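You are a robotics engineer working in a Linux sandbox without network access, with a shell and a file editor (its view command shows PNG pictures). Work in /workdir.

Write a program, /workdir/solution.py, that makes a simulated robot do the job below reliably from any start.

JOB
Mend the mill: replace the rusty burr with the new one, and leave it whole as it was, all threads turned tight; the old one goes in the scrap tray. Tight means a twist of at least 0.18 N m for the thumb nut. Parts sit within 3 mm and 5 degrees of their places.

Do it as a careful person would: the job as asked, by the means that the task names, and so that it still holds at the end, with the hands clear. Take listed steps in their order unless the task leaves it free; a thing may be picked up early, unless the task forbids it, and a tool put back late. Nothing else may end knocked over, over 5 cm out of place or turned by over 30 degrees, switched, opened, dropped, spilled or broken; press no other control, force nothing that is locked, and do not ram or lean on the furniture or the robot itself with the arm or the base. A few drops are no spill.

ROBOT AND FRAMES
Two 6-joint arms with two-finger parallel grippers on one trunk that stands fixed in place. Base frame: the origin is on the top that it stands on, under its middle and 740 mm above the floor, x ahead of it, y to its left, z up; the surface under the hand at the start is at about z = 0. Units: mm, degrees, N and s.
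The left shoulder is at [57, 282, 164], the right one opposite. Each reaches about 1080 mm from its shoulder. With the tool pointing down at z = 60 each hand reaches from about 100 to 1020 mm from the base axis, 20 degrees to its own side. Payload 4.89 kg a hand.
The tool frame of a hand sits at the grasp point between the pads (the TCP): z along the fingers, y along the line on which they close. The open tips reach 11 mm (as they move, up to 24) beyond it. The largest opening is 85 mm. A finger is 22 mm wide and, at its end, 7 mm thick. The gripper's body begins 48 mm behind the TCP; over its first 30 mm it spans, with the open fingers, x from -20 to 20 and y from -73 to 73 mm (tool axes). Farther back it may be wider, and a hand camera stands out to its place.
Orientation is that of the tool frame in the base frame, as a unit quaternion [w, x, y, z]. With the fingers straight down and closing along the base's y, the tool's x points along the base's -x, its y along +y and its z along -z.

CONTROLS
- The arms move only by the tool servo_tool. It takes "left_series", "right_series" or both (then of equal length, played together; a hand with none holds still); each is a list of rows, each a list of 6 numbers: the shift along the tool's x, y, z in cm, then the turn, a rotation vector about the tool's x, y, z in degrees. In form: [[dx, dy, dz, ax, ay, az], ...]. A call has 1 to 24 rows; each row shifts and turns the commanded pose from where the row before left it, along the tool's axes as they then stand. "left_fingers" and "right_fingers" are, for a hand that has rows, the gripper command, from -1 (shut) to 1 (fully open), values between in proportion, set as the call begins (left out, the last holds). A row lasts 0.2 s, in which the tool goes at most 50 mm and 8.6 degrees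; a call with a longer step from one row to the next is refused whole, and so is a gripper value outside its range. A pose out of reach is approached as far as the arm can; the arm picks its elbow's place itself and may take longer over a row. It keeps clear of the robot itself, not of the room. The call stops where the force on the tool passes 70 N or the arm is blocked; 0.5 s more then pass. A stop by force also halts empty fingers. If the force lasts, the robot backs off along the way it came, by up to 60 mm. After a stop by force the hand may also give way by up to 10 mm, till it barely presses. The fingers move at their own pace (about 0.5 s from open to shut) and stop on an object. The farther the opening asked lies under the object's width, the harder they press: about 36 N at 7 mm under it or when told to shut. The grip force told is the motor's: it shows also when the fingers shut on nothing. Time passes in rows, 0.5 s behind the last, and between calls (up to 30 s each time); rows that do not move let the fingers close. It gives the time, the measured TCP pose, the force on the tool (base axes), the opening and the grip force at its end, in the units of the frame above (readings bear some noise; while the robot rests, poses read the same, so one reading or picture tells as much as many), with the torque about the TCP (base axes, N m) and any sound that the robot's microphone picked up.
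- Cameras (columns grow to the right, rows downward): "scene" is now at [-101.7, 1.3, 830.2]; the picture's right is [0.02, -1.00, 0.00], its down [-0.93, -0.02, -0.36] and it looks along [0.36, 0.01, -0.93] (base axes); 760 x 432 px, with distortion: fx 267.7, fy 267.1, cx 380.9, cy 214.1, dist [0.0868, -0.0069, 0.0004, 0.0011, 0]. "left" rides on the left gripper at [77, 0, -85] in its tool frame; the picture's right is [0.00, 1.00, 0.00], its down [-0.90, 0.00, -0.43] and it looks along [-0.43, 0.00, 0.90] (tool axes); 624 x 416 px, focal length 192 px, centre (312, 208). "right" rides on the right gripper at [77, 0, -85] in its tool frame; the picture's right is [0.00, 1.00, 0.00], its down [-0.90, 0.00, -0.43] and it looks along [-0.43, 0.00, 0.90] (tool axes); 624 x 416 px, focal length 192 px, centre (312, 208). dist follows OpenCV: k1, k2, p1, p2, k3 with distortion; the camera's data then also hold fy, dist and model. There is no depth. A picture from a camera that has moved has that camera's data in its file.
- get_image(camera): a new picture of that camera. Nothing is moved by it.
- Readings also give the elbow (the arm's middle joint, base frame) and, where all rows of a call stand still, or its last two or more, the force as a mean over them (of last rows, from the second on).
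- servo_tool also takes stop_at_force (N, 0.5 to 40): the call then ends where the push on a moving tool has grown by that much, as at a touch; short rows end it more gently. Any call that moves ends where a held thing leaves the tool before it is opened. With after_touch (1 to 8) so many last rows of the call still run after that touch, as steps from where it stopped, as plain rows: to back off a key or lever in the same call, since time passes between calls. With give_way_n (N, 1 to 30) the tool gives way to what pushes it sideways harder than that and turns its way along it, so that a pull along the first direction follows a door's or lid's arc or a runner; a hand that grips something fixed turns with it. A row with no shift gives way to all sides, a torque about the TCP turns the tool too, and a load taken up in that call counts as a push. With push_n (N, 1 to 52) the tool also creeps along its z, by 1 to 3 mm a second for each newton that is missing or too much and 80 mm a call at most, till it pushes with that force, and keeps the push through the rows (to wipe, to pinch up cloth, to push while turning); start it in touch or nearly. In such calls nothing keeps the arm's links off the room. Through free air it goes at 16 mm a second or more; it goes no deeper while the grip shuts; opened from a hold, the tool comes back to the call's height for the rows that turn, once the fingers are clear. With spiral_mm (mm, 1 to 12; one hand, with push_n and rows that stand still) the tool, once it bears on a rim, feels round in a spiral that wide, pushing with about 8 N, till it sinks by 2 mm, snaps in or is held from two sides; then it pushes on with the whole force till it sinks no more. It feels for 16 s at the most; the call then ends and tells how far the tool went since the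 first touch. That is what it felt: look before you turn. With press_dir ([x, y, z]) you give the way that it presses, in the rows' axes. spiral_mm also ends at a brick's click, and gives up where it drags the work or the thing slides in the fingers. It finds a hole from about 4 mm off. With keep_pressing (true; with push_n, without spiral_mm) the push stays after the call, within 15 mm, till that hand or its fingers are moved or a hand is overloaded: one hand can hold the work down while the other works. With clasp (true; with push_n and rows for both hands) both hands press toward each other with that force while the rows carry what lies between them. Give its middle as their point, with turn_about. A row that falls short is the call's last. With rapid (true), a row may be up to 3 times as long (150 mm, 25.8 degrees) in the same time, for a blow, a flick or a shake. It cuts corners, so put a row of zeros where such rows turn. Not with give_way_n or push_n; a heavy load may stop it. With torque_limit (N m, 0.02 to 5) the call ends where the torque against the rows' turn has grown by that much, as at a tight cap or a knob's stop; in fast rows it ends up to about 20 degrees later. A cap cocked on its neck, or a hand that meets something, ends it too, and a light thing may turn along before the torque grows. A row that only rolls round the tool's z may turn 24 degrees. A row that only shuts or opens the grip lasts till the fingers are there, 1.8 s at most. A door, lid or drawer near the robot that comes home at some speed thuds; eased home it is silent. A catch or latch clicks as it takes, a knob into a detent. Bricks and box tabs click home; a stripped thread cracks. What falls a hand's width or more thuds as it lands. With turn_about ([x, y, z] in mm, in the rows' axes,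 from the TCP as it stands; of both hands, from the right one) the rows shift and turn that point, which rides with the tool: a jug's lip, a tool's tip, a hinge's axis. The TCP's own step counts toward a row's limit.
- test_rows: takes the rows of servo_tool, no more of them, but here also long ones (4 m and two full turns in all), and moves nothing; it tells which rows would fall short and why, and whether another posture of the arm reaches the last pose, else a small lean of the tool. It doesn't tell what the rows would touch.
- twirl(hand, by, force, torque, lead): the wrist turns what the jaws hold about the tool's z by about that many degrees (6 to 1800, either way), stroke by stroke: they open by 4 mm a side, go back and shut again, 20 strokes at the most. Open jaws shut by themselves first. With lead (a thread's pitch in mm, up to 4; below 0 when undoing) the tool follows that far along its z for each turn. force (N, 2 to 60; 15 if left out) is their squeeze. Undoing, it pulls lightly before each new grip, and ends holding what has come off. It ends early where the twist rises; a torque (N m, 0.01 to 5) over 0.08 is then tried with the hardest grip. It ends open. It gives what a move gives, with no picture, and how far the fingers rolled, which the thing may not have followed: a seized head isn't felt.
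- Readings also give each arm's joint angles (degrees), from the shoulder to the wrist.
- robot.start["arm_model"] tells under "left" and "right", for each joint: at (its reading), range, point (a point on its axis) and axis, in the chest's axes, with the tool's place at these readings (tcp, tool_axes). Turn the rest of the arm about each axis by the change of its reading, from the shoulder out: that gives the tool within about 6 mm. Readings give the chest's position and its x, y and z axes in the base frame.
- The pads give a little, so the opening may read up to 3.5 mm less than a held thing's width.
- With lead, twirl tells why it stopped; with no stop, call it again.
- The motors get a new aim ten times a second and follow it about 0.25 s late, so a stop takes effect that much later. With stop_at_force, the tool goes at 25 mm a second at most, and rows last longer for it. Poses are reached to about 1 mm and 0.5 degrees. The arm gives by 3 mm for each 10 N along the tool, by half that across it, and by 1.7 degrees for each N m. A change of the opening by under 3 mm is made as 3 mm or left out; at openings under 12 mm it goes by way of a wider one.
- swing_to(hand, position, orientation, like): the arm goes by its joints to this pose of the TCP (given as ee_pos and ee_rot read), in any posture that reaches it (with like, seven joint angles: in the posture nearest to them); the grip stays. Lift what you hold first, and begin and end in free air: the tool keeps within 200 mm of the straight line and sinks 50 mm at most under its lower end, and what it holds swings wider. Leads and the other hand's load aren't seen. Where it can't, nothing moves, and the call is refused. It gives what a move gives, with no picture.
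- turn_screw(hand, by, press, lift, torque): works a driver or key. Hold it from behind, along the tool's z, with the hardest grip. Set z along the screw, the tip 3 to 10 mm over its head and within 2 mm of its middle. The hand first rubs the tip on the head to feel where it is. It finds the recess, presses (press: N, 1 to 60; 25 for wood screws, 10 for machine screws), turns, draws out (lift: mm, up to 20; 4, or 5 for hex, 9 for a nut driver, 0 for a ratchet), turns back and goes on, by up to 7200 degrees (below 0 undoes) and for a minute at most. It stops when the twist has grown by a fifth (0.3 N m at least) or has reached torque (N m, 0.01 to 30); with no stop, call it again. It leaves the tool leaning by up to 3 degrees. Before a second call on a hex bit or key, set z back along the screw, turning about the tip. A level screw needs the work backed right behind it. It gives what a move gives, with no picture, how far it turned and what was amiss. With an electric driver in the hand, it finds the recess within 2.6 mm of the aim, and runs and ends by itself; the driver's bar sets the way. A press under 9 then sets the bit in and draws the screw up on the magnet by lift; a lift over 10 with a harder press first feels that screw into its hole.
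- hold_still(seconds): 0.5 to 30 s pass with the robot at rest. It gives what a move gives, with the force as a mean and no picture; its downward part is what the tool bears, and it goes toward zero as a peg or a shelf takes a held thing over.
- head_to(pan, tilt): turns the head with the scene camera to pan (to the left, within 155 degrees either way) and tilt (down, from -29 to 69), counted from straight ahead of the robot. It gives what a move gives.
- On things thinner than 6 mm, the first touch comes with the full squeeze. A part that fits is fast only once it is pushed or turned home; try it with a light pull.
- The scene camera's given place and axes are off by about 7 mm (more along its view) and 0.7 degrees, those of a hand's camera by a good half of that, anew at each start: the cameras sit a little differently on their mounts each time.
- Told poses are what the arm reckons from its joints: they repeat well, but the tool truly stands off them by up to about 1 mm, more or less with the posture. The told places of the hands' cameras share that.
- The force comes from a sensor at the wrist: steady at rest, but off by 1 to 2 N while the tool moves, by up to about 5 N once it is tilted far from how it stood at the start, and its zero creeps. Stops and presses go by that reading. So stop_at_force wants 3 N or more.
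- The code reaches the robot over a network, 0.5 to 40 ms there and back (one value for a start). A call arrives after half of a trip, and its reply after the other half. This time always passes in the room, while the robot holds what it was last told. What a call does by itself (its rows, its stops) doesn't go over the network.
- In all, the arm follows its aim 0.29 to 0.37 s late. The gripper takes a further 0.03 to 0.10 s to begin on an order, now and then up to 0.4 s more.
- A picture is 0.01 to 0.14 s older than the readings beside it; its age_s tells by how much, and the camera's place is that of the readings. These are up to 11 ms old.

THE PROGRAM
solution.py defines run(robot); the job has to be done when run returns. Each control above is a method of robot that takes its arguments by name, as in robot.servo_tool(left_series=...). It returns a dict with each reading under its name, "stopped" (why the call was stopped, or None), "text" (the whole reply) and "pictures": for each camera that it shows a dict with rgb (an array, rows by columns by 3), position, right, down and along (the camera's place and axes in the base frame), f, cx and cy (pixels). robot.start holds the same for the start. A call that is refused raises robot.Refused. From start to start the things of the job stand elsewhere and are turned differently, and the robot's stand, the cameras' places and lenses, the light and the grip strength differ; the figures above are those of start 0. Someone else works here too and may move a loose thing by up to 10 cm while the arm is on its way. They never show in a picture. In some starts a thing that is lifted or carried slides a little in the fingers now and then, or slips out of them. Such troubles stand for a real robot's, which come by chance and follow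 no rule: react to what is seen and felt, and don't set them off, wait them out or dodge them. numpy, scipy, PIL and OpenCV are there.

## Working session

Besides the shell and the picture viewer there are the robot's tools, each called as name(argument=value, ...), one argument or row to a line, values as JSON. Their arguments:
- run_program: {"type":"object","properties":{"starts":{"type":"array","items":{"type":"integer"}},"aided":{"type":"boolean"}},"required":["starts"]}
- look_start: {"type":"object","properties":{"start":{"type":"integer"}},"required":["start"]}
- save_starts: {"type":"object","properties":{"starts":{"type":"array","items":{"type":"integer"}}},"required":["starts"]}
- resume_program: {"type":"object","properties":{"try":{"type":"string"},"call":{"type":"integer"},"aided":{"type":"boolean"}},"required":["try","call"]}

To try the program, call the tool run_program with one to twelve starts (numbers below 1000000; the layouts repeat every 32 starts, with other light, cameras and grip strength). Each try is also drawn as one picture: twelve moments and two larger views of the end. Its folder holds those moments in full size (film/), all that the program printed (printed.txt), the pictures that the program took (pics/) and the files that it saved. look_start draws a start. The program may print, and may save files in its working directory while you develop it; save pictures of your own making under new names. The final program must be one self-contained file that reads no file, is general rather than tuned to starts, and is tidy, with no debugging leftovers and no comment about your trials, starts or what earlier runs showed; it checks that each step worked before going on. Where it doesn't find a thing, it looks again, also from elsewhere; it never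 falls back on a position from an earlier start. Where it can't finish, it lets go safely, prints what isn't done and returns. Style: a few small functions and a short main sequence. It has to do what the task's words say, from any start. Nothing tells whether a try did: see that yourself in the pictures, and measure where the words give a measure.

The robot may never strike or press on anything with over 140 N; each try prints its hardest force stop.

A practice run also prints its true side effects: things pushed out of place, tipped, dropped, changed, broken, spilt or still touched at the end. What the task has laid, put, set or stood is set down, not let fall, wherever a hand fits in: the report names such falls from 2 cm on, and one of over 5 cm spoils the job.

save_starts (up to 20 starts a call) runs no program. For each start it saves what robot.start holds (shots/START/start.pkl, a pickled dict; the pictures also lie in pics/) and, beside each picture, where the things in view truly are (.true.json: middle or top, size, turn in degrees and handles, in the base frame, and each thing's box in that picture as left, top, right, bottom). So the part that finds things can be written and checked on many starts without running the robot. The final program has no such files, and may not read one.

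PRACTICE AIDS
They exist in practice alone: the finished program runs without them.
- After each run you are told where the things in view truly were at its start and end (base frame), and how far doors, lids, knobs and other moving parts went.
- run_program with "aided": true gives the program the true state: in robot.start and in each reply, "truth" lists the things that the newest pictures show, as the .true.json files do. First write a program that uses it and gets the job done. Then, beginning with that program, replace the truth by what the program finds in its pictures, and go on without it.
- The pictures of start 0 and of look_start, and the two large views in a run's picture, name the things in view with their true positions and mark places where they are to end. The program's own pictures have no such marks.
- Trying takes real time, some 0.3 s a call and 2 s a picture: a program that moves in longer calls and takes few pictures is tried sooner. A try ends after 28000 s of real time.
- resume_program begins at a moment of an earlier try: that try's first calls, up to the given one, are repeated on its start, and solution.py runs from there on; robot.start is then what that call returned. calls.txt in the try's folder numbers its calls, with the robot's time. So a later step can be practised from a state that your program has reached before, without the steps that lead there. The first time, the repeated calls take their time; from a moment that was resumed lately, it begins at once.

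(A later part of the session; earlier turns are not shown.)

run_program(
  starts=[2,4,5,7,8,9,10,12,14,15,17,18],
  aided=true,
)

```text
start 2: the program ran to its end; ended at 352 s after 250 calls; force stops 0; side effects: none; picture: runs/019_start2/film.png
truly, at the start (base frame, mm): mill body middle [237.0, 72.0, 58.0], turned -81.0 degrees; new burr middle [257.0, -125.0, 31.0], turned -105.0 degrees; cone shaft middle [237.0, 72.0, 113.0], turned -81.0 degrees; red hopper middle [237.0, 72.0, 121.0], turned -81.0 degrees; mill crank middle [243.0, 33.0, 164.0], turned -81.0 degrees; thumb nut middle [227.0, 137.0, 114.0], turned -81.0 degrees; thumb nut middle [247.0, 7.0, 114.0], turned -81.0 degrees; rusty burr middle [237.0, 72.0, 89.0], turned -81.0 degrees; scrap tray top [219.0, 310.0, 4.0], turned -87.0 degrees; leaflet middle [477.0, 166.0, 133.0], turned -103.0 degrees; scrap tray middle [219.0, 310.0, 14.0], turned -87.0 degrees; maple block middle [257.0, -125.0, 10.0], turned -105.0 degrees
truly, at the end (base frame, mm): mill body middle [237.0, 72.0, 58.0], turned -81.0 degrees; new burr middle [237.0, 72.0, 89.0], turned -81.0 degrees; cone shaft middle [237.0, 72.0, 113.0], turned -81.0 degrees; red hopper middle [237.0, 72.0, 121.0], turned -81.0 degrees; mill crank middle [365.0, -117.0, 18.0], turned -90.0 degrees; thumb nut middle [405.0, -205.0, 10.0], turned 3.0 degrees; thumb nut middle [349.0, -208.0, 14.0], turned -71.0 degrees; rusty burr middle [220.0, 310.0, 15.0], turned 3.0 degrees; scrap tray top [219.0, 310.0, 4.0], turned -87.0 degrees; maple block middle [257.0, -125.0, 10.0], turned -105.0 degrees; hinge pin middle [282.0, -387.0, 21.0], turned -90.0 degrees; pin rest middle [285.0, -415.0, 11.0],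 turned -90.0 degrees; hinge pin middle [282.0, -443.0, 21.0], turned -90.0 degrees; red knob middle [197.0, -460.0, 18.0], turned 90.0 degrees; press lever middle [425.0, -491.0, 19.0], turned -90.0 degrees; tall upright middle [300.0, -535.0, 55.0], turned -90.0 degrees
spot red hopper [140. -95.] 99 25
spot mill crank [365. -80.] 90 25
spot thumb nut [ 330. -215.] 99 25
spot thumb nut [ 405. -205.] 135 25
put mill crank dz -0.5 [0.6 0.5 1.1] 43.1
off after 8
put thumb nut dz 1.9 [1.  0.9 1.2] 140.6
off after 8
put thumb nut dz 0.3 [0.3 1.3 0.2] 239.5
put red hopper dz 0.0 [ 1.3  0.5 -1. ] 263.1
put rusty burr dz 1.3 [ 1.1  0.8 -0.9] 288.8
put new burr dz -1.2 [0.9 0.3 0.5] 313.9
put red hopper dz -0.3 [ 0.5  1.2 -1.7] 336.3
FAIL lost thumb nut at 352.2

start 4: the program ran to its end; ended at 561 s after 367 calls; force stops 0; side effects: none; picture: runs/019_start4/film.png
truly, at the start (base frame, mm): mill body middle [210.0, 41.0, 58.0], turned -76.0 degrees; new burr middle [232.0, -178.0, 31.0], turned -113.0 degrees; cone shaft middle [210.0, 40.0, 113.0], turned -76.0 degrees; red hopper middle [210.0, 41.0, 121.0], turned -76.0 degrees; mill crank middle [219.0, 3.0, 164.0], turned -76.0 degrees; thumb nut middle [194.0, 105.0, 114.0], turned -76.0 degrees; thumb nut middle [226.0, -23.0, 114.0], turned -76.0 degrees; rusty burr middle [210.0, 41.0, 89.0], turned -76.0 degrees; scrap tray top [259.0, 241.0, 4.0], turned 178.0 degrees; leaflet middle [468.0, 158.0, 133.0], turned -83.0 degrees; scrap tray middle [259.0, 241.0, 14.0], turned 178.0 degrees
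truly, at the end (base frame, mm): mill body middle [209.0, 40.0, 58.0], turned -76.0 degrees; new burr middle [209.0, 40.0, 89.0], turned -76.0 degrees; cone shaft middle [209.0, 40.0, 113.0], turned -77.0 degrees; red hopper middle [209.0, 40.0, 121.0], turned -76.0 degrees; mill crank middle [217.0, 2.0, 163.0], turned -77.0 degrees; thumb nut middle [193.0, 104.0, 114.0], turned 137.0 degrees; thumb nut middle [225.0, -24.0, 114.0], turned -40.0 degrees; rusty burr middle [259.0, 241.0, 15.0], turned -2.0 degrees; scrap tray top [259.0, 241.0, 4.0], turned 177.0 degrees; scrap tray middle [259.0, 241.0, 14.0], turned 177.0 degrees; leaflet middle [468.0, 158.0, 133.0], turned -83.0 degrees; maple block middle [232.0, -178.0, 10.0], turned -113.0 degrees
spot red hopper [ 120. -125.] 90 25
spot mill crank [ 310. -100.] 104 25
spot thumb nut [ 405. -120.] 90 25
spot thumb nut [ 325. -230.] 104 25
put mill crank dz -0.3 [-0.1 -1.7  0.8] 41.8
off after 8
put thumb nut dz -0.2 [0.5 0.  0.1] 137.0
off after 8
put thumb nut dz -0.2 [ 0.7 -0.5  0.2] 232.3
put red hopper dz -0.1 [ 0.2 -0.9 -2.3] 254.2
put rusty burr dz 0.0 [ 0.5 -1.  -1.7] 278.7
put new burr dz 0.4 [-0.1  0.  -2.1] 303.5
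put red hopper dz 1.1 [ 0.9 -1.2 -2.2] 325.0
put thumb nut dz 0.4 [ 0.5 -1.1 -0.1] 346.2
tight 2173 6 0.28
put thumb nut dz 3.0 [ 0.2 -0.9 -0.3] 455.7
tight 2452 0 0.29
put mill crank dz -0.1 [-0.8  1.6  5.6] 556.2

start 5: the program ran to its end; ended at 648 s after 402 calls; force stops 0; side effects: none; picture: runs/019_start5/film.png
truly, at the start (base frame, mm): mill body middle [189.0, 51.0, 58.0], turned -114.0 degrees; new burr middle [215.0, -133.0, 31.0], turned -89.0 degrees; cone shaft middle [189.0, 51.0, 113.0], turned -114.0 degrees; red hopper middle [189.0, 51.0, 121.0], turned -114.0 degrees; mill crank middle [173.0, 15.0, 164.0], turned -114.0 degrees; thumb nut middle [215.0, 111.0, 114.0], turned -114.0 degrees; thumb nut middle [162.0, -9.0, 114.0], turned -114.0 degrees; rusty burr middle [189.0, 51.0, 89.0], turned -114.0 degrees; scrap tray top [214.0, 286.0, 4.0], turned -64.0 degrees; leaflet middle [482.0, 79.0, 133.0], turned -108.0 degrees; scrap tray middle [214.0, 286.0, 14.0], turned -64.0 degrees
truly, at the end (base frame, mm): mill body middle [188.0, 51.0, 58.0], turned -114.0 degrees; new burr middle [188.0, 51.0, 89.0], turned -114.0 degrees; cone shaft middle [187.0, 51.0, 113.0], turned -114.0 degrees; red hopper middle [187.0, 51.0, 121.0], turned -114.0 degrees; mill crank middle [171.0, 15.0, 163.0], turned -114.0 degrees; thumb nut middle [214.0, 112.0, 114.0], turned -33.0 degrees; thumb nut middle [161.0, -9.0, 116.0], turned 84.0 degrees; rusty burr middle [213.0, 286.0, 15.0], turned -64.0 degrees; scrap tray top [214.0, 286.0, 4.0], turned -64.0 degrees; maple block middle [215.0, -133.0, 10.0], turned -89.0 degrees; leaflet middle [482.0, 79.0, 133.0], turned -108.0 degrees; scrap tray middle [214.0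, 286.0, 14.0], turned -64.0 degrees
spot red hopper [ 325. -195.] 45 25
spot mill crank [ 115. -140.] 45 25
spot thumb nut [355. 185.] 0 21
spot thumb nut [375. 320.] 66 25
put mill crank dz -1.1 [0.2 0.6 0.6] 42.6
off after 8
put thumb nut dz 0.0 [-0.3 -0.4  0.9] 145.9
off after 8
put thumb nut dz 6.1 [-0.1 -0.1  0.3] 254.9
put red hopper dz 0.1 [ 0.4 -0.1 -2. ] 279.2
put rusty burr dz -0.3 [ 0.5 -0.1 -1.7] 307.8
put new burr dz 7.8 [ 0.2 -0.4 -1.5] 332.4
put red hopper dz 16.8 [-0.1 -0.1 -1.7] 355.5
put thumb nut dz 8.3 [0.2 0.2 0.9] 378.0
tight 3335 19 0.03
MOVED thumb nut [375. 320.] [392. 327.] -99.0 0 522.5
MOVED thumb nut [392. 327.] [459. 345.] -99.0 0 523.6
put thumb nut dz -1.1 [-0.1 -0.4  0.6] 541.6
tight 2169 5 0.43
put mill crank dz 0.1 [-1.2 -2.6  6.6] 643.0

start 7: the program ran to its end; ended at 577 s after 366 calls; force stops 0; side effects: none; picture: runs/019_start7/film.png
truly, at the start (base frame, mm): mill body middle [152.0, 44.0, 58.0], turned -104.0 degrees; new burr middle [276.0, -167.0, 31.0], turned -85.0 degrees; cone shaft middle [152.0, 44.0, 113.0], turned -103.0 degrees; red hopper middle [152.0, 44.0, 121.0], turned -104.0 degrees; mill crank middle [143.0, 6.0, 164.0], turned -104.0 degrees; thumb nut middle [167.0, 108.0, 114.0], turned -104.0 degrees; thumb nut middle [137.0, -20.0, 114.0], turned -104.0 degrees; rusty burr middle [152.0, 44.0, 89.0], turned -104.0 degrees; scrap tray top [228.0, 319.0, 4.0], turned -58.0 degrees; leaflet middle [469.0, 111.0, 133.0], turned -97.0 degrees; scrap tray middle [228.0, 319.0, 14.0], turned -58.0 degrees; maple block middle [276.0, -167.0, 10.0], turned -85.0 degrees
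truly, at the end (base frame, mm): mill body middle [152.0, 44.0, 58.0], turned -103.0 degrees; new burr middle [152.0, 44.0, 89.0], turned -103.0 degrees; cone shaft middle [152.0, 44.0, 113.0], turned -103.0 degrees; red hopper middle [152.0, 45.0, 121.0], turned -103.0 degrees; mill crank middle [143.0, 4.0, 159.0], turned -103.0 degrees; thumb nut middle [167.0, 108.0, 114.0], turned 31.0 degrees; thumb nut middle [136.0, -20.0, 114.0], turned -92.0 degrees; rusty burr middle [228.0, 320.0, 15.0], turned -58.0 degrees; scrap tray top [228.0, 319.0, 4.0], turned -58.0 degrees; maple block middle [276.0, -167.0, 10.0], turned -85.0 degrees; leaflet middle [469.0, 111.0, 133.0], turned -97.0 degrees; scrap tray middle [228.0, 319.0, 14.0], turned -58.0 degrees
spot red hopper [ 155. -145.] 45 25
spot mill crank [310. 190.] 0 25
spot thumb nut [275. -55.] 135 22
spot thumb nut [ 385. -145.] 76 25
put mill crank dz -1.0 [0.3 0.3 1. ] 43.5
off after 8
put thumb nut dz -0.1 [0.1 0.1 0.7] 143.1
off after 8
put thumb nut dz -0.3 [-0.7  0.3  1. ] 245.9
put red hopper dz 0.0 [-0.2  0.6 -1.1] 269.0
put rusty burr dz 0.2 [-0.6  0.2 -1.4] 296.2
put new burr dz -0.2 [-0.4  0.  -1.2] 321.8
put red hopper dz -0.1 [-0.3 -0.1 -1.4] 344.1
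put thumb nut dz -0.2 [-0.3 -0.1  0.8] 366.2
tight 2174 4 0.33
put thumb nut dz -0.1 [-0.1  0.2  0.8] 473.5
tight 2168 3 0.3
put mill crank dz 13.4 [-0.3  0.3  1.6] 573.1

start 8: the program ran to its end; ended at 456 s after 301 calls; force stops 0; side effects: none; picture: runs/019_start8/film.png
truly, at the start (base frame, mm): mill body middle [272.0, 157.0, 58.0], turned -91.0 degrees; new burr middle [202.0, -129.0, 31.0], turned -103.0 degrees; cone shaft middle [272.0, 157.0, 113.0], turned -91.0 degrees; red hopper middle [272.0, 157.0, 121.0], turned -91.0 degrees; mill crank middle [272.0, 118.0, 164.0], turned -91.0 degrees; thumb nut middle [274.0, 223.0, 114.0], turned -91.0 degrees; thumb nut middle [271.0, 91.0, 114.0], turned -91.0 degrees; rusty burr middle [272.0, 157.0, 89.0], turned -91.0 degrees; scrap tray top [274.0, 372.0, 4.0], turned -69.0 degrees; leaflet middle [491.0, 116.0, 133.0], turned -96.0 degrees
truly, at the end (base frame, mm): mill body middle [272.0, 157.0, 58.0], turned -91.0 degrees; new burr middle [272.0, 157.0, 89.0], turned -91.0 degrees; cone shaft middle [272.0, 157.0, 113.0], turned -91.0 degrees; red hopper middle [272.0, 157.0, 121.0], turned -91.0 degrees; mill crank middle [109.0, 154.0, 18.0], turned 180.0 degrees; thumb nut middle [98.0, 50.0, 10.0], turned -132.0 degrees; thumb nut middle [271.0, 91.0, 114.0], turned -73.0 degrees; rusty burr middle [275.0, 372.0, 15.0], turned -69.0 degrees; scrap tray top [274.0, 372.0, 4.0], turned -69.0 degrees; maple block middle [202.0, -128.0, 10.0], turned -103.0 degrees; leaflet middle [491.0, 116.0, 133.0], turned -96.0 degrees; scrap tray middle [274.0, 372.0, 14.0], turned -69.0 degrees; hinge pin middle [282.0, -337.0, 21.0], turned -90.0 degrees
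spot red hopper [ 325. -145.] 89 25
spot mill crank [145. 155.] 0 25
spot thumb nut [270.  -5.] 89 25
spot thumb nut [175.  25.] 45 25
put mill crank dz -0.5 [-0.2  0.   1.6] 44.2
off after 8
put thumb nut dz -0.1 [0.2 0.4 1. ] 145.1
off after 8
put thumb nut dz -0.3 [-0.3  0.2  0.6] 248.6
put red hopper dz 0.6 [-0.5  0.1 -1.6] 271.6
put rusty burr dz 0.2 [ 0.  -0.3 -1.1] 298.8
put new burr dz 6.7 [ 0.  -0.4 -0.4] 323.5
put red hopper dz 0.8 [ 0.3  0.4 -0.9] 346.5
put thumb nut dz 0.1 [-0.2  0.7  1.3] 367.0
tight 2177 0 0.38
FAIL lost thumb nut at 456.0

start 9: the program ran to its end; ended at 612 s after 373 calls; force stops 0; side effects: none; picture: runs/019_start9/film.png
truly, at the start (base frame, mm): mill body middle [182.0, 84.0, 58.0], turned -116.0 degrees; new burr middle [231.0, -142.0, 31.0], turned -100.0 degrees; cone shaft middle [182.0, 84.0, 113.0], turned -116.0 degrees; red hopper middle [182.0, 84.0, 121.0], turned -116.0 degrees; mill crank middle [165.0, 49.0, 164.0], turned -116.0 degrees; thumb nut middle [211.0, 144.0, 114.0], turned -116.0 degrees; thumb nut middle [153.0, 25.0, 114.0], turned -116.0 degrees; rusty burr middle [182.0, 84.0, 89.0], turned -116.0 degrees; scrap tray top [207.0, 295.0, 4.0], turned -112.0 degrees; leaflet middle [446.0, 75.0, 133.0], turned -96.0 degrees; grey drying tray middle [600.0, -230.0, 589.0], turned 0.0 degrees; scrap tray middle [207.0, 295.0, 14.0], turned -112.0 degrees
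truly, at the end (base frame, mm): mill body middle [182.0, 84.0, 58.0], turned -116.0 degrees; new burr middle [182.0, 84.0, 89.0], turned -117.0 degrees; cone shaft middle [182.0, 84.0, 113.0], turned -117.0 degrees; red hopper middle [182.0, 84.0, 121.0], turned -116.0 degrees; mill crank middle [164.0, 49.0, 163.0], turned -117.0 degrees; thumb nut middle [211.0, 143.0, 114.0], turned -54.0 degrees; thumb nut middle [153.0, 25.0, 114.0], turned 99.0 degrees; rusty burr middle [206.0, 295.0, 15.0], turned -22.0 degrees; scrap tray top [207.0, 295.0, 4.0], turned -112.0 degrees; leaflet middle [446.0, 75.0, 133.0], turned -96.0 degrees; scrap tray middle [207.0, 295.0, 14.0], turned -112.0 degrees; maple block middle [232.0, -142.0, 10.0], turned -100.0 degrees
spot red hopper [ 115. -110.] 90 24
spot mill crank [ 330. -185.] 64 25
spot thumb nut [365. 380.] 64 25
spot thumb nut [ 405. -225.] 64 25
put mill crank dz -1.0 [-0.2 -0.1  0.3] 44.4
off after 8
put thumb nut dz -0.1 [-0.6 -0.7  0.7] 145.3
off after 9
put thumb nut dz 0.4 [-0.2 -0.5  1.4] 263.7
put red hopper dz -0.3 [-0.5 -0.1 -1.1] 288.1
put rusty burr dz -0.4 [-0.6 -0.4 -1.1] 315.1
put new burr dz 7.5 [-0.8 -0.7 -1.2] 339.9
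put red hopper dz 11.2 [-1.  -0.7 -2. ] 362.3
put thumb nut dz 2.5 [-0.7 -1.1 -0.1] 385.8
tight 2308 4 0.26999999999999996
put thumb nut dz 0.9 [-0.7  0.   0.7] 502.4
tight 2165 2 0.33999999999999997
put mill crank dz -0.0 [2.3 5.9 3.8] 607.4

start 10: the program ran to its end; ended at 332 s after 207 calls; force stops 0; side effects: none; picture: runs/019_start10/film.png
truly, at the start (base frame, mm): mill body middle [184.0, 81.0, 58.0], turned -78.0 degrees; new burr middle [225.0, -129.0, 31.0], turned -115.0 degrees; cone shaft middle [184.0, 80.0, 113.0], turned -78.0 degrees; red hopper middle [184.0, 81.0, 121.0], turned -78.0 degrees; mill crank middle [192.0, 42.0, 164.0], turned -78.0 degrees; thumb nut middle [170.0, 145.0, 114.0], turned -78.0 degrees; thumb nut middle [198.0, 16.0, 114.0], turned -78.0 degrees; rusty burr middle [184.0, 81.0, 89.0], turned -78.0 degrees; scrap tray top [232.0, 285.0, 4.0], turned -83.0 degrees; leaflet middle [435.0, -21.0, 133.0], turned -98.0 degrees; scrap tray middle [232.0, 285.0, 14.0], turned -83.0 degrees
truly, at the end (base frame, mm): mill body middle [184.0, 80.0, 58.0], turned -78.0 degrees; new burr middle [223.0, -42.0, 11.0], turned -106.0 degrees; cone shaft middle [184.0, 80.0, 113.0], turned -78.0 degrees; red hopper middle [116.0, -99.0, 21.0], turned -78.0 degrees; mill crank middle [382.0, 308.0, 18.0], turned -90.0 degrees; thumb nut middle [362.0, 397.0, 10.0], turned -100.0 degrees; thumb nut middle [285.0, -255.0, 10.0], turned -88.0 degrees; rusty burr middle [232.0, 284.0, 15.0], turned 7.0 degrees; scrap tray top [232.0, 285.0, 4.0], turned -83.0 degrees; leaflet middle [435.0, -21.0, 133.0], turned -98.0 degrees; scrap tray middle [232.0, 285.0, 14.0], turned -83.0 degrees; maple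 block middle [225.0, -131.0, 10.0], turned -115.0 degrees
spot red hopper [ 115. -100.] 102 22
spot mill crank [380. 345.] 90 25
spot thumb nut [ 285. -255.] 45 25
spot thumb nut [360. 405.] 102 25
put mill crank dz -0.8 [-0.6 -1.4  0.7] 45.6
off after 8
put thumb nut dz 0.0 [-0.9 -0.8  1. ] 149.2
off after 9
put thumb nut dz -1.0 [-1.2 -0.9  0.3] 259.3
put red hopper dz -0.1 [-1.3 -0.9 -2.4] 284.1
put rusty burr dz 0.3 [-0.8 -0.6 -1.9] 309.9
FAIL lost new burr at 331.9

start 12: the program ran to its end; ended at 619 s after 401 calls; force stops 0; side effects: none; picture: runs/019_start12/film.png
truly, at the start (base frame, mm): mill body middle [268.0, 43.0, 58.0], turned -81.0 degrees; new burr middle [285.0, -165.0, 31.0], turned -93.0 degrees; cone shaft middle [268.0, 43.0, 113.0], turned -81.0 degrees; red hopper middle [268.0, 43.0, 121.0], turned -81.0 degrees; mill crank middle [274.0, 4.0, 164.0], turned -81.0 degrees; thumb nut middle [258.0, 108.0, 114.0], turned -81.0 degrees; thumb nut middle [278.0, -22.0, 114.0], turned -81.0 degrees; rusty burr middle [268.0, 43.0, 89.0], turned -81.0 degrees; scrap tray top [251.0, 299.0, 4.0], turned -108.0 degrees; leaflet middle [503.0, 160.0, 133.0], turned -104.0 degrees; maple block middle [285.0, -165.0, 10.0], turned -93.0 degrees; long divider middle [600.0, -152.0, 607.0], turned 0.0 degrees; grey drying tray middle [600.0, -230.0, 589.0], turned 0.0 degrees; scrap tray middle [251.0, 299.0, 14.0], turned -108.0 degrees; lunch box lid middle [600.0, -315.0, 598.0], turned 0.0 degrees; hinge pin middle [282.0, -387.0, 21.0], turned -90.0 degrees
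truly, at the end (base frame, mm): mill body middle [268.0, 43.0, 58.0], turned -81.0 degrees; new burr middle [268.0, 43.0, 89.0], turned -81.0 degrees; cone shaft middle [272.0, 43.0, 113.0], turned -80.0 degrees; red hopper middle [275.0, 43.0, 122.0], turned -89.0 degrees; mill crank middle [136.0, 84.0, 12.0], turned 163.0 degrees; thumb nut middle [258.0, 108.0, 114.0], turned 125.0 degrees; thumb nut middle [278.0, -22.0, 120.0], turned 117.0 degrees; rusty burr middle [254.0, 299.0, 15.0], turned -18.0 degrees; scrap tray top [251.0, 299.0, 4.0], turned -108.0 degrees; scrap tray middle [251.0, 299.0, 14.0], turned -108.0 degrees; maple block middle [285.0, -165.0, 10.0], turned -93.0 degrees; leaflet middle [503.0, 160.0, 133.0], turned -104.0 degrees
spot red hopper [ 165. -120.] 90 25
spot mill crank [135. 115.] 0 25
spot thumb nut [ 390. -100.] 99 25
spot thumb nut [ 390. -160.] 99 25
put mill crank dz 16.1 [-0.1  0.4  0.5] 41.8
off after 8
put thumb nut dz 0.0 [ 0.1  0.4 -0.2] 145.0
off after 8
put thumb nut dz 1.9 [-0.3  1.1  1.3] 241.7
put red hopper dz 1.2 [-0.3 -0.3 -1.7] 264.3
put rusty burr dz -0.1 [-0.3  0.6 -1. ] 289.4
put new burr dz 8.0 [-0.3  0.6 -0.8] 313.4
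put red hopper dz 16.2 [ 0.1  0.7 -0.9] 334.4
put thumb nut dz 9.8 [0.5 2.  1.4] 354.6
tight 3374 19 -0.09999999999999999
put thumb nut dz -0.3 [-0.3  0.3  1.3] 505.3
tight 2019 19 0.06
MOVED mill crank [135. 115.] [142.7 110.7] 178.0 0 610.4
FAIL lost mill crank at 618.9

start 14: the program ran to its end; ended at 143 s after 85 calls; force stops 0; side effects: none; picture: runs/019_start14/film.png
truly, at the start (base frame, mm): mill body middle [258.0, 77.0, 58.0], turned -84.0 degrees; new burr middle [237.0, -152.0, 31.0], turned -117.0 degrees; cone shaft middle [258.0, 77.0, 113.0], turned -84.0 degrees; red hopper middle [258.0, 77.0, 121.0], turned -84.0 degrees; mill crank middle [262.0, 38.0, 164.0], turned -84.0 degrees; thumb nut middle [250.0, 143.0, 114.0], turned -84.0 degrees; thumb nut middle [265.0, 12.0, 114.0], turned -84.0 degrees; rusty burr middle [258.0, 77.0, 89.0], turned -84.0 degrees; scrap tray top [227.0, 271.0, 4.0], turned -78.0 degrees; foil burrito middle [555.0, 295.0, 602.0], turned 0.0 degrees; foil burrito middle [555.0, 370.0, 602.0], turned 0.0 degrees; teal lunch box middle [600.0, 90.0, 609.0], turned -90.0 degrees; bamboo tray middle [600.0, 410.0, 585.0], turned 0.0 degrees; leaflet middle [479.0, 30.0, 133.0], turned -89.0 degrees; grey drying tray middle [600.0, -230.0, 589.0], turned 0.0 degrees; lunch box lid middle [600.0, -315.0, 598.0], turned 0.0 degrees
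truly, at the end (base frame, mm): mill body middle [257.0, 77.0, 58.0], turned -84.0 degrees; new burr middle [237.0, -152.0, 31.0], turned -117.0 degrees; cone shaft middle [257.0, 77.0, 113.0], turned -84.0 degrees; red hopper middle [257.0, 77.0, 121.0], turned -84.0 degrees; mill crank middle [88.0, 115.0, 18.0], turned -179.0 degrees; thumb nut middle [250.0, 143.0, 114.0], turned -84.0 degrees; thumb nut middle [316.0, -129.0, 13.0], turned -53.0 degrees; rusty burr middle [257.0, 77.0, 89.0], turned -84.0 degrees; scrap tray top [227.0, 271.0, 4.0], turned -78.0 degrees; maple block middle [237.0, -152.0, 10.0], turned -117.0 degrees; leaflet middle [479.0, 30.0, 133.0], turned -89.0 degrees; hinge pin middle [282.0, -387.0, 21.0], turned -90.0 degrees; foil burrito middle [555.0, 295.0, 602.0], turned 0.0 degrees; pin rest middle [285.0, -415.0, 11.0], turned -90.0 degrees; foil burrito middle [555.0, 370.0, 602.0], turned 0.0 degrees; hinge pin middle [282.0, -443.0, 21.0], turned -90.0 degrees
spot red hopper [ 130. -105.] 96 25
spot mill crank [125. 115.] 0 25
spot thumb nut [ 330. -120.] 0 25
spot thumb nut [370. 320.] 90 25
put mill crank dz -0.9 [-0.2 -0.4  1. ] 44.2
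off after 8
FAIL lost thumb nut at 143.0

start 15: the program ran to its end; ended at 643 s after 395 calls; force stops 0; side effects: none; picture: runs/019_start15/film.png
truly, at the start (base frame, mm): mill body middle [274.0, 66.0, 58.0], turned -94.0 degrees; new burr middle [233.0, -152.0, 31.0], turned -72.0 degrees; cone shaft middle [274.0, 66.0, 113.0], turned -94.0 degrees; red hopper middle [274.0, 66.0, 121.0], turned -94.0 degrees; mill crank middle [271.0, 27.0, 164.0], turned -94.0 degrees; thumb nut middle [279.0, 132.0, 114.0], turned -94.0 degrees; thumb nut middle [269.0, 0.0, 114.0], turned -94.0 degrees; rusty burr middle [274.0, 66.0, 89.0], turned -94.0 degrees; scrap tray top [287.0, 270.0, 4.0], turned -65.0 degrees; yellow pot lid middle [524.0, 456.0, 590.0], turned 90.0 degrees; foil burrito middle [555.0, 370.0, 602.0], turned 0.0 degrees; bamboo tray middle [600.0, 410.0, 585.0], turned 0.0 degrees; foil burrito middle [555.0, 295.0, 602.0], turned 0.0 degrees; green pot lid middle [600.0, 456.0, 590.0], turned 90.0 degrees; short divider middle [540.0, -95.0, 607.0], turned 0.0 degrees; teal lunch box middle [600.0, 90.0, 609.0], turned -90.0 degrees
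truly, at the end (base frame, mm): mill body middle [273.0, 65.0, 58.0], turned -95.0 degrees; new burr middle [273.0, 65.0, 89.0], turned -95.0 degrees; cone shaft middle [273.0, 65.0, 113.0], turned -94.0 degrees; red hopper middle [272.0, 65.0, 121.0], turned -95.0 degrees; mill crank middle [270.0, 26.0, 163.0], turned -93.0 degrees; thumb nut middle [278.0, 131.0, 114.0], turned 111.0 degrees; thumb nut middle [268.0, -1.0, 114.0], turned 71.0 degrees; rusty burr middle [287.0, 270.0, 15.0], turned -64.0 degrees; scrap tray top [287.0, 270.0, 4.0], turned -65.0 degrees; leaflet middle [525.0, 143.0, 133.0], turned -75.0 degrees; scrap tray middle [287.0, 270.0, 14.0], turned -65.0 degrees; foil burrito middle [555.0, 295.0, 602.0], turned 0.0 degrees; maple block middle [233.0, -152.0, 10.0], turned -72.0 degrees; foil burrito middle [555.0, 370.0, 602.0], turned 0.0 degrees; teal lunch box middle [600.0, 90.0, 609.0], turned -90.0 degrees; bamboo tray middle [600.0, 410.0, 585.0], turned 0.0 degrees
spot red hopper [115. 155.] 90 25
spot mill crank [330. -95.] 90 25
spot thumb nut [165. -60.] 45 25
spot thumb nut [390. -95.] 0 25
put mill crank dz 0.0 [-0.4 -0.5  0.8] 42.3
off after 8
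put thumb nut dz -0.1 [ 0.4 -0.6  0.8] 143.5
off after 12
put thumb nut dz 1.6 [-0.2 -0.9  1.1] 302.8
put red hopper dz -0.1 [-0.3 -1.  -1.6] 326.3
put rusty burr dz 0.0 [-0.3 -1.4 -1.2] 353.4
put new burr dz -1.2 [ 0.2 -1.1 -0.6] 378.5
put red hopper dz 0.2 [-0.1 -1.1 -1.4] 401.4
put thumb nut dz 2.4 [-0.1 -2.  -0.3] 422.8
tight 2334 1 0.37
put thumb nut dz -0.3 [ 0.3 -0.7  1.8] 535.5
tight 2172 6 0.27999999999999997
put mill crank dz -0.4 [-4.  -2.9  7.8] 638.1

start 17: the program ran to its end; ended at 583 s after 368 calls; force stops 0; side effects: none; picture: runs/019_start17/film.png
truly, at the start (base frame, mm): mill body middle [223.0, 47.0, 58.0], turned -79.0 degrees; new burr middle [283.0, -177.0, 31.0], turned -112.0 degrees; cone shaft middle [223.0, 47.0, 113.0], turned -79.0 degrees; red hopper middle [223.0, 47.0, 121.0], turned -79.0 degrees; mill crank middle [231.0, 9.0, 164.0], turned -79.0 degrees; thumb nut middle [210.0, 112.0, 114.0], turned -79.0 degrees; thumb nut middle [236.0, -17.0, 114.0], turned -79.0 degrees; rusty burr middle [223.0, 47.0, 89.0], turned -79.0 degrees; scrap tray top [207.0, 244.0, 4.0], turned -75.0 degrees; leaflet middle [495.0, 30.0, 133.0], turned -99.0 degrees; short divider middle [540.0, -145.0, 607.0], turned 0.0 degrees; yellow pot lid middle [524.0, 406.0, 590.0], turned 90.0 degrees; foil burrito middle [555.0, 320.0, 602.0], turned 0.0 degrees; foil burrito middle [555.0, 245.0, 602.0], turned 0.0 degrees; bamboo tray middle [600.0, 360.0, 585.0], turned 0.0 degrees; teal lunch box middle [600.0, 40.0, 609.0], turned -90.0 degrees
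truly, at the end (base frame, mm): mill body middle [222.0, 47.0, 58.0], turned -79.0 degrees; new burr middle [221.0, 47.0, 89.0], turned -79.0 degrees; cone shaft middle [222.0, 47.0, 113.0], turned -78.0 degrees; red hopper middle [221.0, 47.0, 121.0], turned -79.0 degrees; mill crank middle [229.0, 9.0, 163.0], turned -78.0 degrees; thumb nut middle [209.0, 112.0, 114.0], turned 57.0 degrees; thumb nut middle [234.0, -18.0, 114.0], turned -118.0 degrees; rusty burr middle [207.0, 244.0, 15.0], turned -75.0 degrees; scrap tray top [208.0, 244.0, 4.0], turned -75.0 degrees; leaflet middle [495.0, 30.0, 133.0], turned -99.0 degrees; scrap tray middle [208.0, 244.0, 14.0], turned -75.0 degrees; foil burrito middle [555.0, 245.0, 602.0], turned 0.0 degrees; maple block middle [283.0, -177.0, 10.0], turned -112.0 degrees; bamboo tray middle [600.0, 360.0, 585.0], turned 0.0 degrees; teal lunch box middle [600.0, 40.0, 609.0], turned -90.0 degrees
spot red hopper [ 150. -130.] 101 25
spot mill crank [355. 295.] 101 25
spot thumb nut [ 380. -230.] 90 25
spot thumb nut [340. 355.] 101 25
put mill crank dz -0.5 [ 0.1 -0.3  0.5] 42.9
off after 9
put thumb nut dz 0.1 [-0.1 -0.4 -0.9] 151.0
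off after 8
put thumb nut dz 0.1 [-0.1 -0.1 -0.8] 248.8
put red hopper dz 0.0 [-0.1  0.1 -2. ] 271.5
put rusty burr dz 0.5 [-0.1  0.7 -1.7] 297.9
put new burr dz 7.9 [-0.2  0.3 -2.5] 321.4
put red hopper dz -0.1 [ 0.   0.2 -2.3] 343.4
put thumb nut dz 0.4 [0.5 0.8 0.6] 366.0
tight 2173 3 0.33
put thumb nut dz 0.6 [-0.3 -1.1  0. ] 473.8
tight 2167 4 0.26999999999999996
put mill crank dz -1.1 [-3.6  1.9  4.8] 578.4

start 18: the program ran to its end; ended at 233 s after 132 calls; force stops 0; side effects: none; picture: runs/019_start18/film.png
truly, at the start (base frame, mm): mill body middle [208.0, 7.0, 58.0], turned -65.0 degrees; new burr middle [282.0, -211.0, 31.0], turned -73.0 degrees; cone shaft middle [208.0, 6.0, 113.0], turned -65.0 degrees; red hopper middle [208.0, 7.0, 121.0], turned -65.0 degrees; mill crank middle [225.0, -29.0, 164.0], turned -65.0 degrees; thumb nut middle [180.0, 66.0, 114.0], turned -65.0 degrees; thumb nut middle [237.0, -53.0, 114.0], turned -65.0 degrees; rusty burr middle [208.0, 7.0, 89.0], turned -65.0 degrees; scrap tray top [288.0, 236.0, 4.0], turned -110.0 degrees; maple block middle [282.0, -211.0, 10.0], turned -73.0 degrees; leaflet middle [498.0, 114.0, 133.0], turned -86.0 degrees; scrap tray middle [288.0, 236.0, 14.0], turned -110.0 degrees
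truly, at the end (base frame, mm): mill body middle [208.0, 6.0, 58.0], turned -65.0 degrees; new burr middle [282.0, -211.0, 31.0], turned -73.0 degrees; cone shaft middle [208.0, 7.0, 113.0], turned -65.0 degrees; red hopper middle [208.0, 6.0, 121.0], turned -65.0 degrees; mill crank middle [357.0, -131.0, 18.0], turned -45.0 degrees; thumb nut middle [180.0, 66.0, 120.0], turned 99.0 degrees; thumb nut middle [390.0, -214.0, 10.0], turned 0.0 degrees; rusty burr middle [208.0, 6.0, 89.0], turned -65.0 degrees; scrap tray top [288.0, 236.0, 4.0], turned -110.0 degrees; scrap tray middle [288.0, 236.0, 14.0], turned -110.0 degrees; leaflet middle [498.0, 114.0, 133.0], turned -86.0 degrees; maple block middle [282.0, -211.0, 10.0], turned -73.0 degrees
spot red hopper [ 115. -150.] 90 25
spot mill crank [ 330. -105.] 135 25
spot thumb nut [ 390. -215.] 115 25
spot thumb nut [ 355. -290.] 115 25
put mill crank dz -0.8 [0.  0.4 0.3] 42.1
off after 8
put thumb nut dz -1.2 [-0.3 -0.1  0.4] 143.4
off after 8
FAIL lost thumb nut at 232.5
```

```bash
cd /workdir; cat > inhand.py <<'E'
import pickle,sys,glob,numpy as np
def unit(a): return np.array([np.cos(np.radians(a)),np.sin(np.radians(a))])
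NOM={'mill crank':(37.7,0,7.6),'thumb nut':(0,0,22),'red hopper':(0,0,17.3),'rusty burr':(0,0,26),'new burr':(0,0,26)}
for d in sys.argv[1:]:
    L=pickle.load(open(d+'/log.pkl','rb'));print('==',d)
    line=''
    for e in L:
        k=e['tag'].split(' ',1)
        if k[0] in('grip','held','carry','over','down') and len(k)>1:
            name=k[1];ts=[t for t in e['truth'] if t['name']==name and 'centre' in t]
            if k[0]=='grip':
                if line and flag:print(line)
                line=f"{e['t']:.0f} {name}: ";flag=False
            if not ts: line+=f' {k[0]}:-';continue
            t=min(ts,key=lambda t:np.linalg.norm(np.array(t['centre'])-e['p']))
            q=e['R'].T@(np.array(t['centre'])-e['p'])-NOM[name]
            ty=np.degrees(np.arctan2(e['R'][1,0],e['R'][0,0]))
            dy=(t['yaw']-ty+45)%90-45 if name!='thumb nut' else 0
            line+=f" {k[0]}({q[0]:.0f},{q[1]:.0f},{q[2]:.0f} y{dy:.0f} t{t['tilt']} w{e['w']:.0f})"
            if np.abs(q).max()>2.4 or t['tilt']>3 or abs(dy)>2.5:flag=True
    if line and flag:print(line)
E
python inhand.py runs/019_*
```

```text
== runs/019_start10
326 new burr:  grip(0,-1,-0 y-0 t0 w46) held(0,0,-1 y-0 t0 w46) carry(97,-21,182 y-23 t180 w0) carry(127,-13,183 y-28 t180 w0)
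== runs/019_start12
32 mill crank:  grip(-0,-1,1 y0 t3 w23) held(-0,-1,1 y0 t3 w23) carry(-1,-0,1 y-0 t3 w23) over(-1,-0,1 y0 t3 w23) down(-8,-0,16 y0 t0 w0)
255 red hopper:  grip(0,-1,-0 y0 t0 w60) held(0,-0,1 y2 t0 w60) carry(0,-0,1 y2 t0 w60) over(0,-1,1 y2 t0 w60) down(1,-0,1 y3 t0 w60)
326 red hopper:  grip(1,-1,-0 y0 t0 w60) held(0,-0,1 y-6 t0 w60) carry(1,-0,2 y-6 t0 w60) over(0,0,1 y-6 t0 w60) down(1,-0,1 y-6 t0 w60)
616 mill crank:  grip(-0,1,0 y-1 t1 w23) held(-31,-27,161 y-15 t90 w0)
== runs/019_start14
58 thumb nut:  grip(-1,0,0 y0 t0 w26) held(1,-0,0 y0 t0 w25) carry(0,-0,0 y0 t0 w25) over(14,-8,122 y0 t90 w0)
== runs/019_start15
== runs/019_start17
== runs/019_start18
159 thumb nut:  grip(-0,0,-0 y0 t0 w26) held(1,0,78 y0 t0 w0)
== runs/019_start2
55 thumb nut:  grip(-0,-0,1 y0 t0 w26) held(-0,0,1 y0 t0 w25) carry(0,-0,2 y0 t0 w25) over(1,-1,2 y0 t0 w25) down(0,0,2 y0 t0 w25)
349 thumb nut:  grip(1,-0,-1 y0 t0 w25) held(-3,-17,184 y0 t80 w0)
== runs/019_start4
548 mill crank:  grip(2,2,-0 y-3 t0 w23) held(2,1,-0 y-3 t0 w23) carry(2,1,-0 y-3 t0 w23) over(2,1,-0 y-3 t0 w23) down(2,2,-0 y-2 t0 w23)
== runs/019_start5
163 thumb nut:  grip(1,0,0 y0 t0 w26) held(-1,0,4 y0 t0 w25) carry(-0,0,6 y0 t0 w25) over(0,0,6 y0 t0 w25) down(-0,1,6 y0 t0 w25)
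347 red hopper:  grip(0,1,0 y-0 t0 w60) held(0,1,-0 y-0 t0 w60) carry(1,0,2 y4 t0 w60) over(0,0,2 y4 t0 w60) down(0,0,2 y4 t0 w60)
== runs/019_start7
564 mill crank:  grip(-3,0,-1 y0 t1 w23) held(-3,0,-0 y0 t1 w23) carry(-4,-0,-1 y1 t1 w23) over(-3,-0,-1 y1 t1 w23) down(-3,-0,-1 y1 t1 w23)
== runs/019_start8
453 thumb nut:  grip(0,-0,1 y0 t0 w26) held(-116,-22,85 y0 t0 w0)
== runs/019_start9
598 mill crank:  grip(3,0,-0 y-1 t1 w23) held(3,1,-1 y-1 t1 w23) carry(3,0,-0 y-1 t0 w23) over(3,1,0 y-1 t1 w23) down(3,1,1 y-1 t2 w23)
```

```bash
cd /workdir; cat > tail.py <<'E'
import pickle,sys,numpy as np
d=sys.argv[1];t0,t1=map(float,sys.argv[2:4])
L=pickle.load(open(d+'/log.pkl','rb'));print('==',d)
for e in L:
    if t0<=e['t']<=t1:
        if e['tag']=='move':print(e['t'],e['p'],'%.0f'%e['yaw'],e['F'],e['M'][2],e['w'],[x[:150] for x in e['ex'] if 'mean' not in x])
        else:print('   PIC',e['n'],e['tag'])
E
python tail.py runs/019_start10 325 340; python tail.py runs/019_start12 38 42;python tail.py runs/019_start12 615 620; python tail.py runs/019_start14 135 150; python tail.py runs/019_start18 224 240; python tail.py runs/019_start2 348 360; python tail.py runs/019_start8 452 460
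```

```text
== runs/019_start10
325.7 [ 225.5 -129.5   56.5] 65 [-1.3 -1.   0.3] 0.01 46.1 []
   PIC 56 grip new burr
326.9 [ 225.3 -129.4   71.1] 65 [-0.8 -0.4 -2.7] -0.01 46.1 []
328.9 [ 225.  -129.8  219.3] 65 [-0.6 -0.9 -2.4] 0.0 46.1 []
   PIC 57 held new burr
330.7 [189.2  52.6 218.8] 97 [-0.7 -0.4 -0.7] 0.0 0.0 ['stopped in row 6 (right hand): the held thing left the tool; the commanded pose is now the measured one']
   PIC 58 carry new burr
331.9 [183.5  79.9 219.8] 102 [-0.7 -0.8 -0.2] 0.02 0.0 []
   PIC 59 carry new burr
   PIC 60 lost
== runs/019_start12
40.2 [134.7 115.3  64.3] 0 [ 0.3  0.2 -1. ] 0.03 23.2 []
   PIC 13 over mill crank
41.8 [134.9 115.1  41.7] 0 [-0.1  0.4  0.5] 0.03 0.0 ['stopped in row 7 (right hand): the held thing left the tool; the commanded pose is now the measured one']
   PIC 14 down mill crank
== runs/019_start12
616.4 [142.4 110.2  26. ] -2 [0.  0.5 1.1] 0.07 23.2 []
   PIC 94 grip mill crank
617.4 [142.4 110.2  40.9] -2 [-1.1 -0.3 -0.9] 0.0 23.2 []
618.9 [142.6 110.2 180.9] -2 [-0.3 -0.2 -0.3] 0.01 0.0 ['stopped in row 5 (right hand): the held thing left the tool; the commanded pose is now the measured one']
   PIC 95 held mill crank
   PIC 96 lost
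== runs/019_start14
135.2 [264.4  11.5 220.3] 210 [ 0.3 -0.1 -0.6] -0.02 25.2 []
   PIC 20 held thumb nut
140.7 [ 327.2 -114.9  219.7] 9 [0.2 0.4 0.2] 0.02 25.2 []
141.8 [ 330.1 -119.9  220. ] 0 [ 0.   0.3 -0.3] 0.01 25.2 []
   PIC 21 carry thumb nut
143.0 [ 330.  -120.2  157.3] 0 [0.5 0.  0.5] 0.01 0.0 ['heard: thud', 'stopped in row 3 (right hand): the held thing left the tool; the commanded pose is now the measured one']
   PIC 22 over thumb nut
   PIC 23 lost
== runs/019_start18
224.6 [179.5  65.9 141.7] -80 [ 1.  -0.4  0.5] -0.05 25.7 []
228.7 [179.4  66.  142.7] 210 [-1.   0.1 -0.6] -0.01 25.7 []
230.2 [179.3  66.1 144.5] 210 [-0.3 -0.2 -0.8] 0.0 25.7 []
231.3 [179.4  66.4 160.4] 210 [-0.9 -0.7 -0.2] -0.01 0.0 ['stopped in row 2 (right hand): the held thing left the tool; the commanded pose is now the measured one']
232.5 [179.5  65.9 220. ] 210 [-0.8 -0.7 -0.4] -0.01 0.0 []
   PIC 29 held thumb nut
   PIC 30 lost
== runs/019_start2
349.2 [ 329.4 -215.5   31.2] 99 [ 1.4  1.1 -0.4] 0.0 25.3 []
   PIC 75 grip thumb nut
350.3 [ 329.6 -215.4   46.1] 99 [ 1.3  0.7 -0.7] -0.02 25.3 []
352.2 [ 328.7 -215.6  219. ] 99 [ 0.7  1.2 -0.7] -0.02 0.0 ['heard: thud', 'stopped in row 7 (right hand): the held thing left the tool; the commanded pose is now the measured one']
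   PIC 76 held thumb nut
   PIC 77 lost
== runs/019_start8
453.2 [174.   23.4  32.6] 46 [0.2 0.  1.4] 0.05 25.5 []
   PIC 84 grip thumb nut
454.3 [173.8  23.3  47.2] 46 [ 0.3  0.  -0.2] 0.03 25.5 []
456.0 [173.7  23.  220.8] 46 [-0.3  0.2  0.6] 0.02 0.0 ['heard: thud', 'stopped in row 7 (right hand): the held thing left the tool; the commanded pose is now the measured one']
   PIC 85 held thumb nut
   PIC 86 lost
```

```bash
cd /workdir; cat > data.py <<'E'
import pickle,glob,numpy as np,cv2
def load(d):
    L=[e for e in pickle.load(open(d+'/log.pkl','rb')) if 'pic' in e]
    fs=sorted(f for f in glob.glob(d+'/pics/*_right.png') if not f.endswith('/000_right.png'))
    if 'rgb' not in L[0]['pic']:
        assert len(fs)==len(L),(d,len(fs),len(L))
        for e,f in zip(L,fs): e['file']=f
    return L
def rgb(e):
    return e['pic']['rgb'] if 'rgb' in e['pic'] else cv2.imread(e['file'])[...,::-1].copy()
def pic(e): return dict(e['pic'],rgb=rgb(e))
def true(e,name): return [t for t in e['truth'] if t['name']==name and 'centre' in t]
def sheet(ims,cols,out,scale=1):
    ims=[cv2.resize(i,None,fx=scale,fy=scale,interpolation=cv2.INTER_CUBIC) if scale!=1 else i for i in ims]
    h=max(i.shape[0] for i in ims);w=max(i.shape[1] for i in ims)
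    M=np.zeros((h*((len(ims)+cols-1)//cols),w*cols,3),np.uint8)
    for k,i in enumerate(ims):M[k//cols*h:k//cols*h+i.shape[0],k%cols*w:k%cols*w+i.shape[1]]=i
    cv2.imwrite(out,M[...,::-1])
E
python - <<'E'
from data import *
ims=[]
for s in (10,12,14,18,2,8):
    L=load(f'runs/019_start{s}');ims.append(rgb(L[-1])[0:300,112:512])
sheet(ims,3,'/tmp/a.png',1.6)
L=load('runs/019_start4')
print([(i,e['tag']) for i,e in enumerate(L)])
print(L[10]['truth'][:3])
E
```

```text
[(0, 'side'), (1, 'over'), (2, 'mill'), (3, 'mill'), (4, 'mill'), (5, 'mill'), (6, 'far mill crank'), (7, 'pre mill crank'), (8, 'low mill crank'), (9, 'grip mill crank'), (10, 'held mill crank'), (11, 'carry mill crank'), (12, 'over mill crank'), (13, 'down mill crank'), (14, 'left mill crank'), (15, 'far thumb nut'), (16, 'pre thumb nut'), (17, 'low thumb nut'), (18, 'grip thumb nut'), (19, 'held thumb nut'), (20, 'carry thumb nut'), (21, 'over thumb nut'), (22, 'down thumb nut'), (23, 'left thumb nut'), (24, 'far thumb nut'), (25, 'pre thumb nut'), (26, 'low thumb nut'), (27, 'grip thumb nut'), (28, 'held thumb nut'), (29, 'carry thumb nut'), (30, 'over thumb nut'), (31, 'down thumb nut'), (32, 'left thumb nut'), (33, 'far red hopper'), (34, 'pre red hopper'), (35, 'low red hopper'), (36, 'grip red hopper'), (37, 'held red hopper'), (38, 'carry red hopper'), (39, 'over red hopper'), (40, 'down red hopper'), (41, 'left red hopper'), (42, 'far rusty burr'), (43, 'pre rusty burr'), (44, 'low rusty burr'), (45, 'grip rusty burr'), (46, 'held rusty burr'), (47, 'tray'), (48, 'carry rusty burr'), (49, 'over rusty burr'), (50, 'down rusty burr'), (51, 'left rusty burr'), (52, 'far new burr'), (53, 'pre new burr'), (54, 'low new burr'), (55, 'grip new burr'), (56, 'held new burr'), (57, 'carry new burr'), (58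, 'carry new burr'), (59, 'over new burr'), (60, 'down new burr'), (61, 'left new burr'), (62, 'far red hopper'), (63, 'pre red hopper'), (64, 'low red hopper'), (65, 'grip red hopper'), (66, 'held red hopper'), (67, 'carry red hopper'), (68, 'over red hopper'), (69, 'down red hopper'), (70, 'left red hopper'), (71, 'far thumb nut'), (72, 'pre thumb nut'), (73, 'low thumb nut'), (74, 'grip thumb nut'), (75, 'held thumb nut'), (76, 'carry thumb nut'), (77, 'over thumb nut'), (78, 'down thumb nut'), (79, 'tight'), (80, 'far thumb nut'), (81, 'pre thumb nut'), (82, 'low thumb nut'), (83, 'grip thumb nut'), (84, 'held thumb nut'), (85, 'carry thumb nut'), (86, 'over thumb nut'), (87, 'down thumb nut'), (88, 'tight'), (89, 'far mill crank'), (90, 'pre mill crank'), (91, 'low mill crank'), (92, 'grip mill crank'), (93, 'held mill crank'), (94, 'carry mill crank'), (95, 'over mill crank'), (96, 'down mill crank'), (97, 'left mill crank'), (98, 'end')]
[{'name': 'mill body', 'centre': [210.0, 41.0, 58.0], 'size': [190.0, 120.0, 115.0], 'yaw': -76.0, 'tilt': 0, 'foot_top_z': [0.0, 115.0]}, {'name': 'new burr', 'centre': [232.0, -178.0, 31.0], 'size': [46.0, 46.0, 22.0], 'yaw': -113.0, 'tilt': 0, 'foot_top_z': [20.0, 42.0]}, {'name': 'cone shaft', 'centre': [210.0, 41.0, 113.0], 'size': [26.0, 26.0, 99.0], 'yaw': -76.0, 'tilt': 0, 'foot_top_z': [63.0, 162.0]}]
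```

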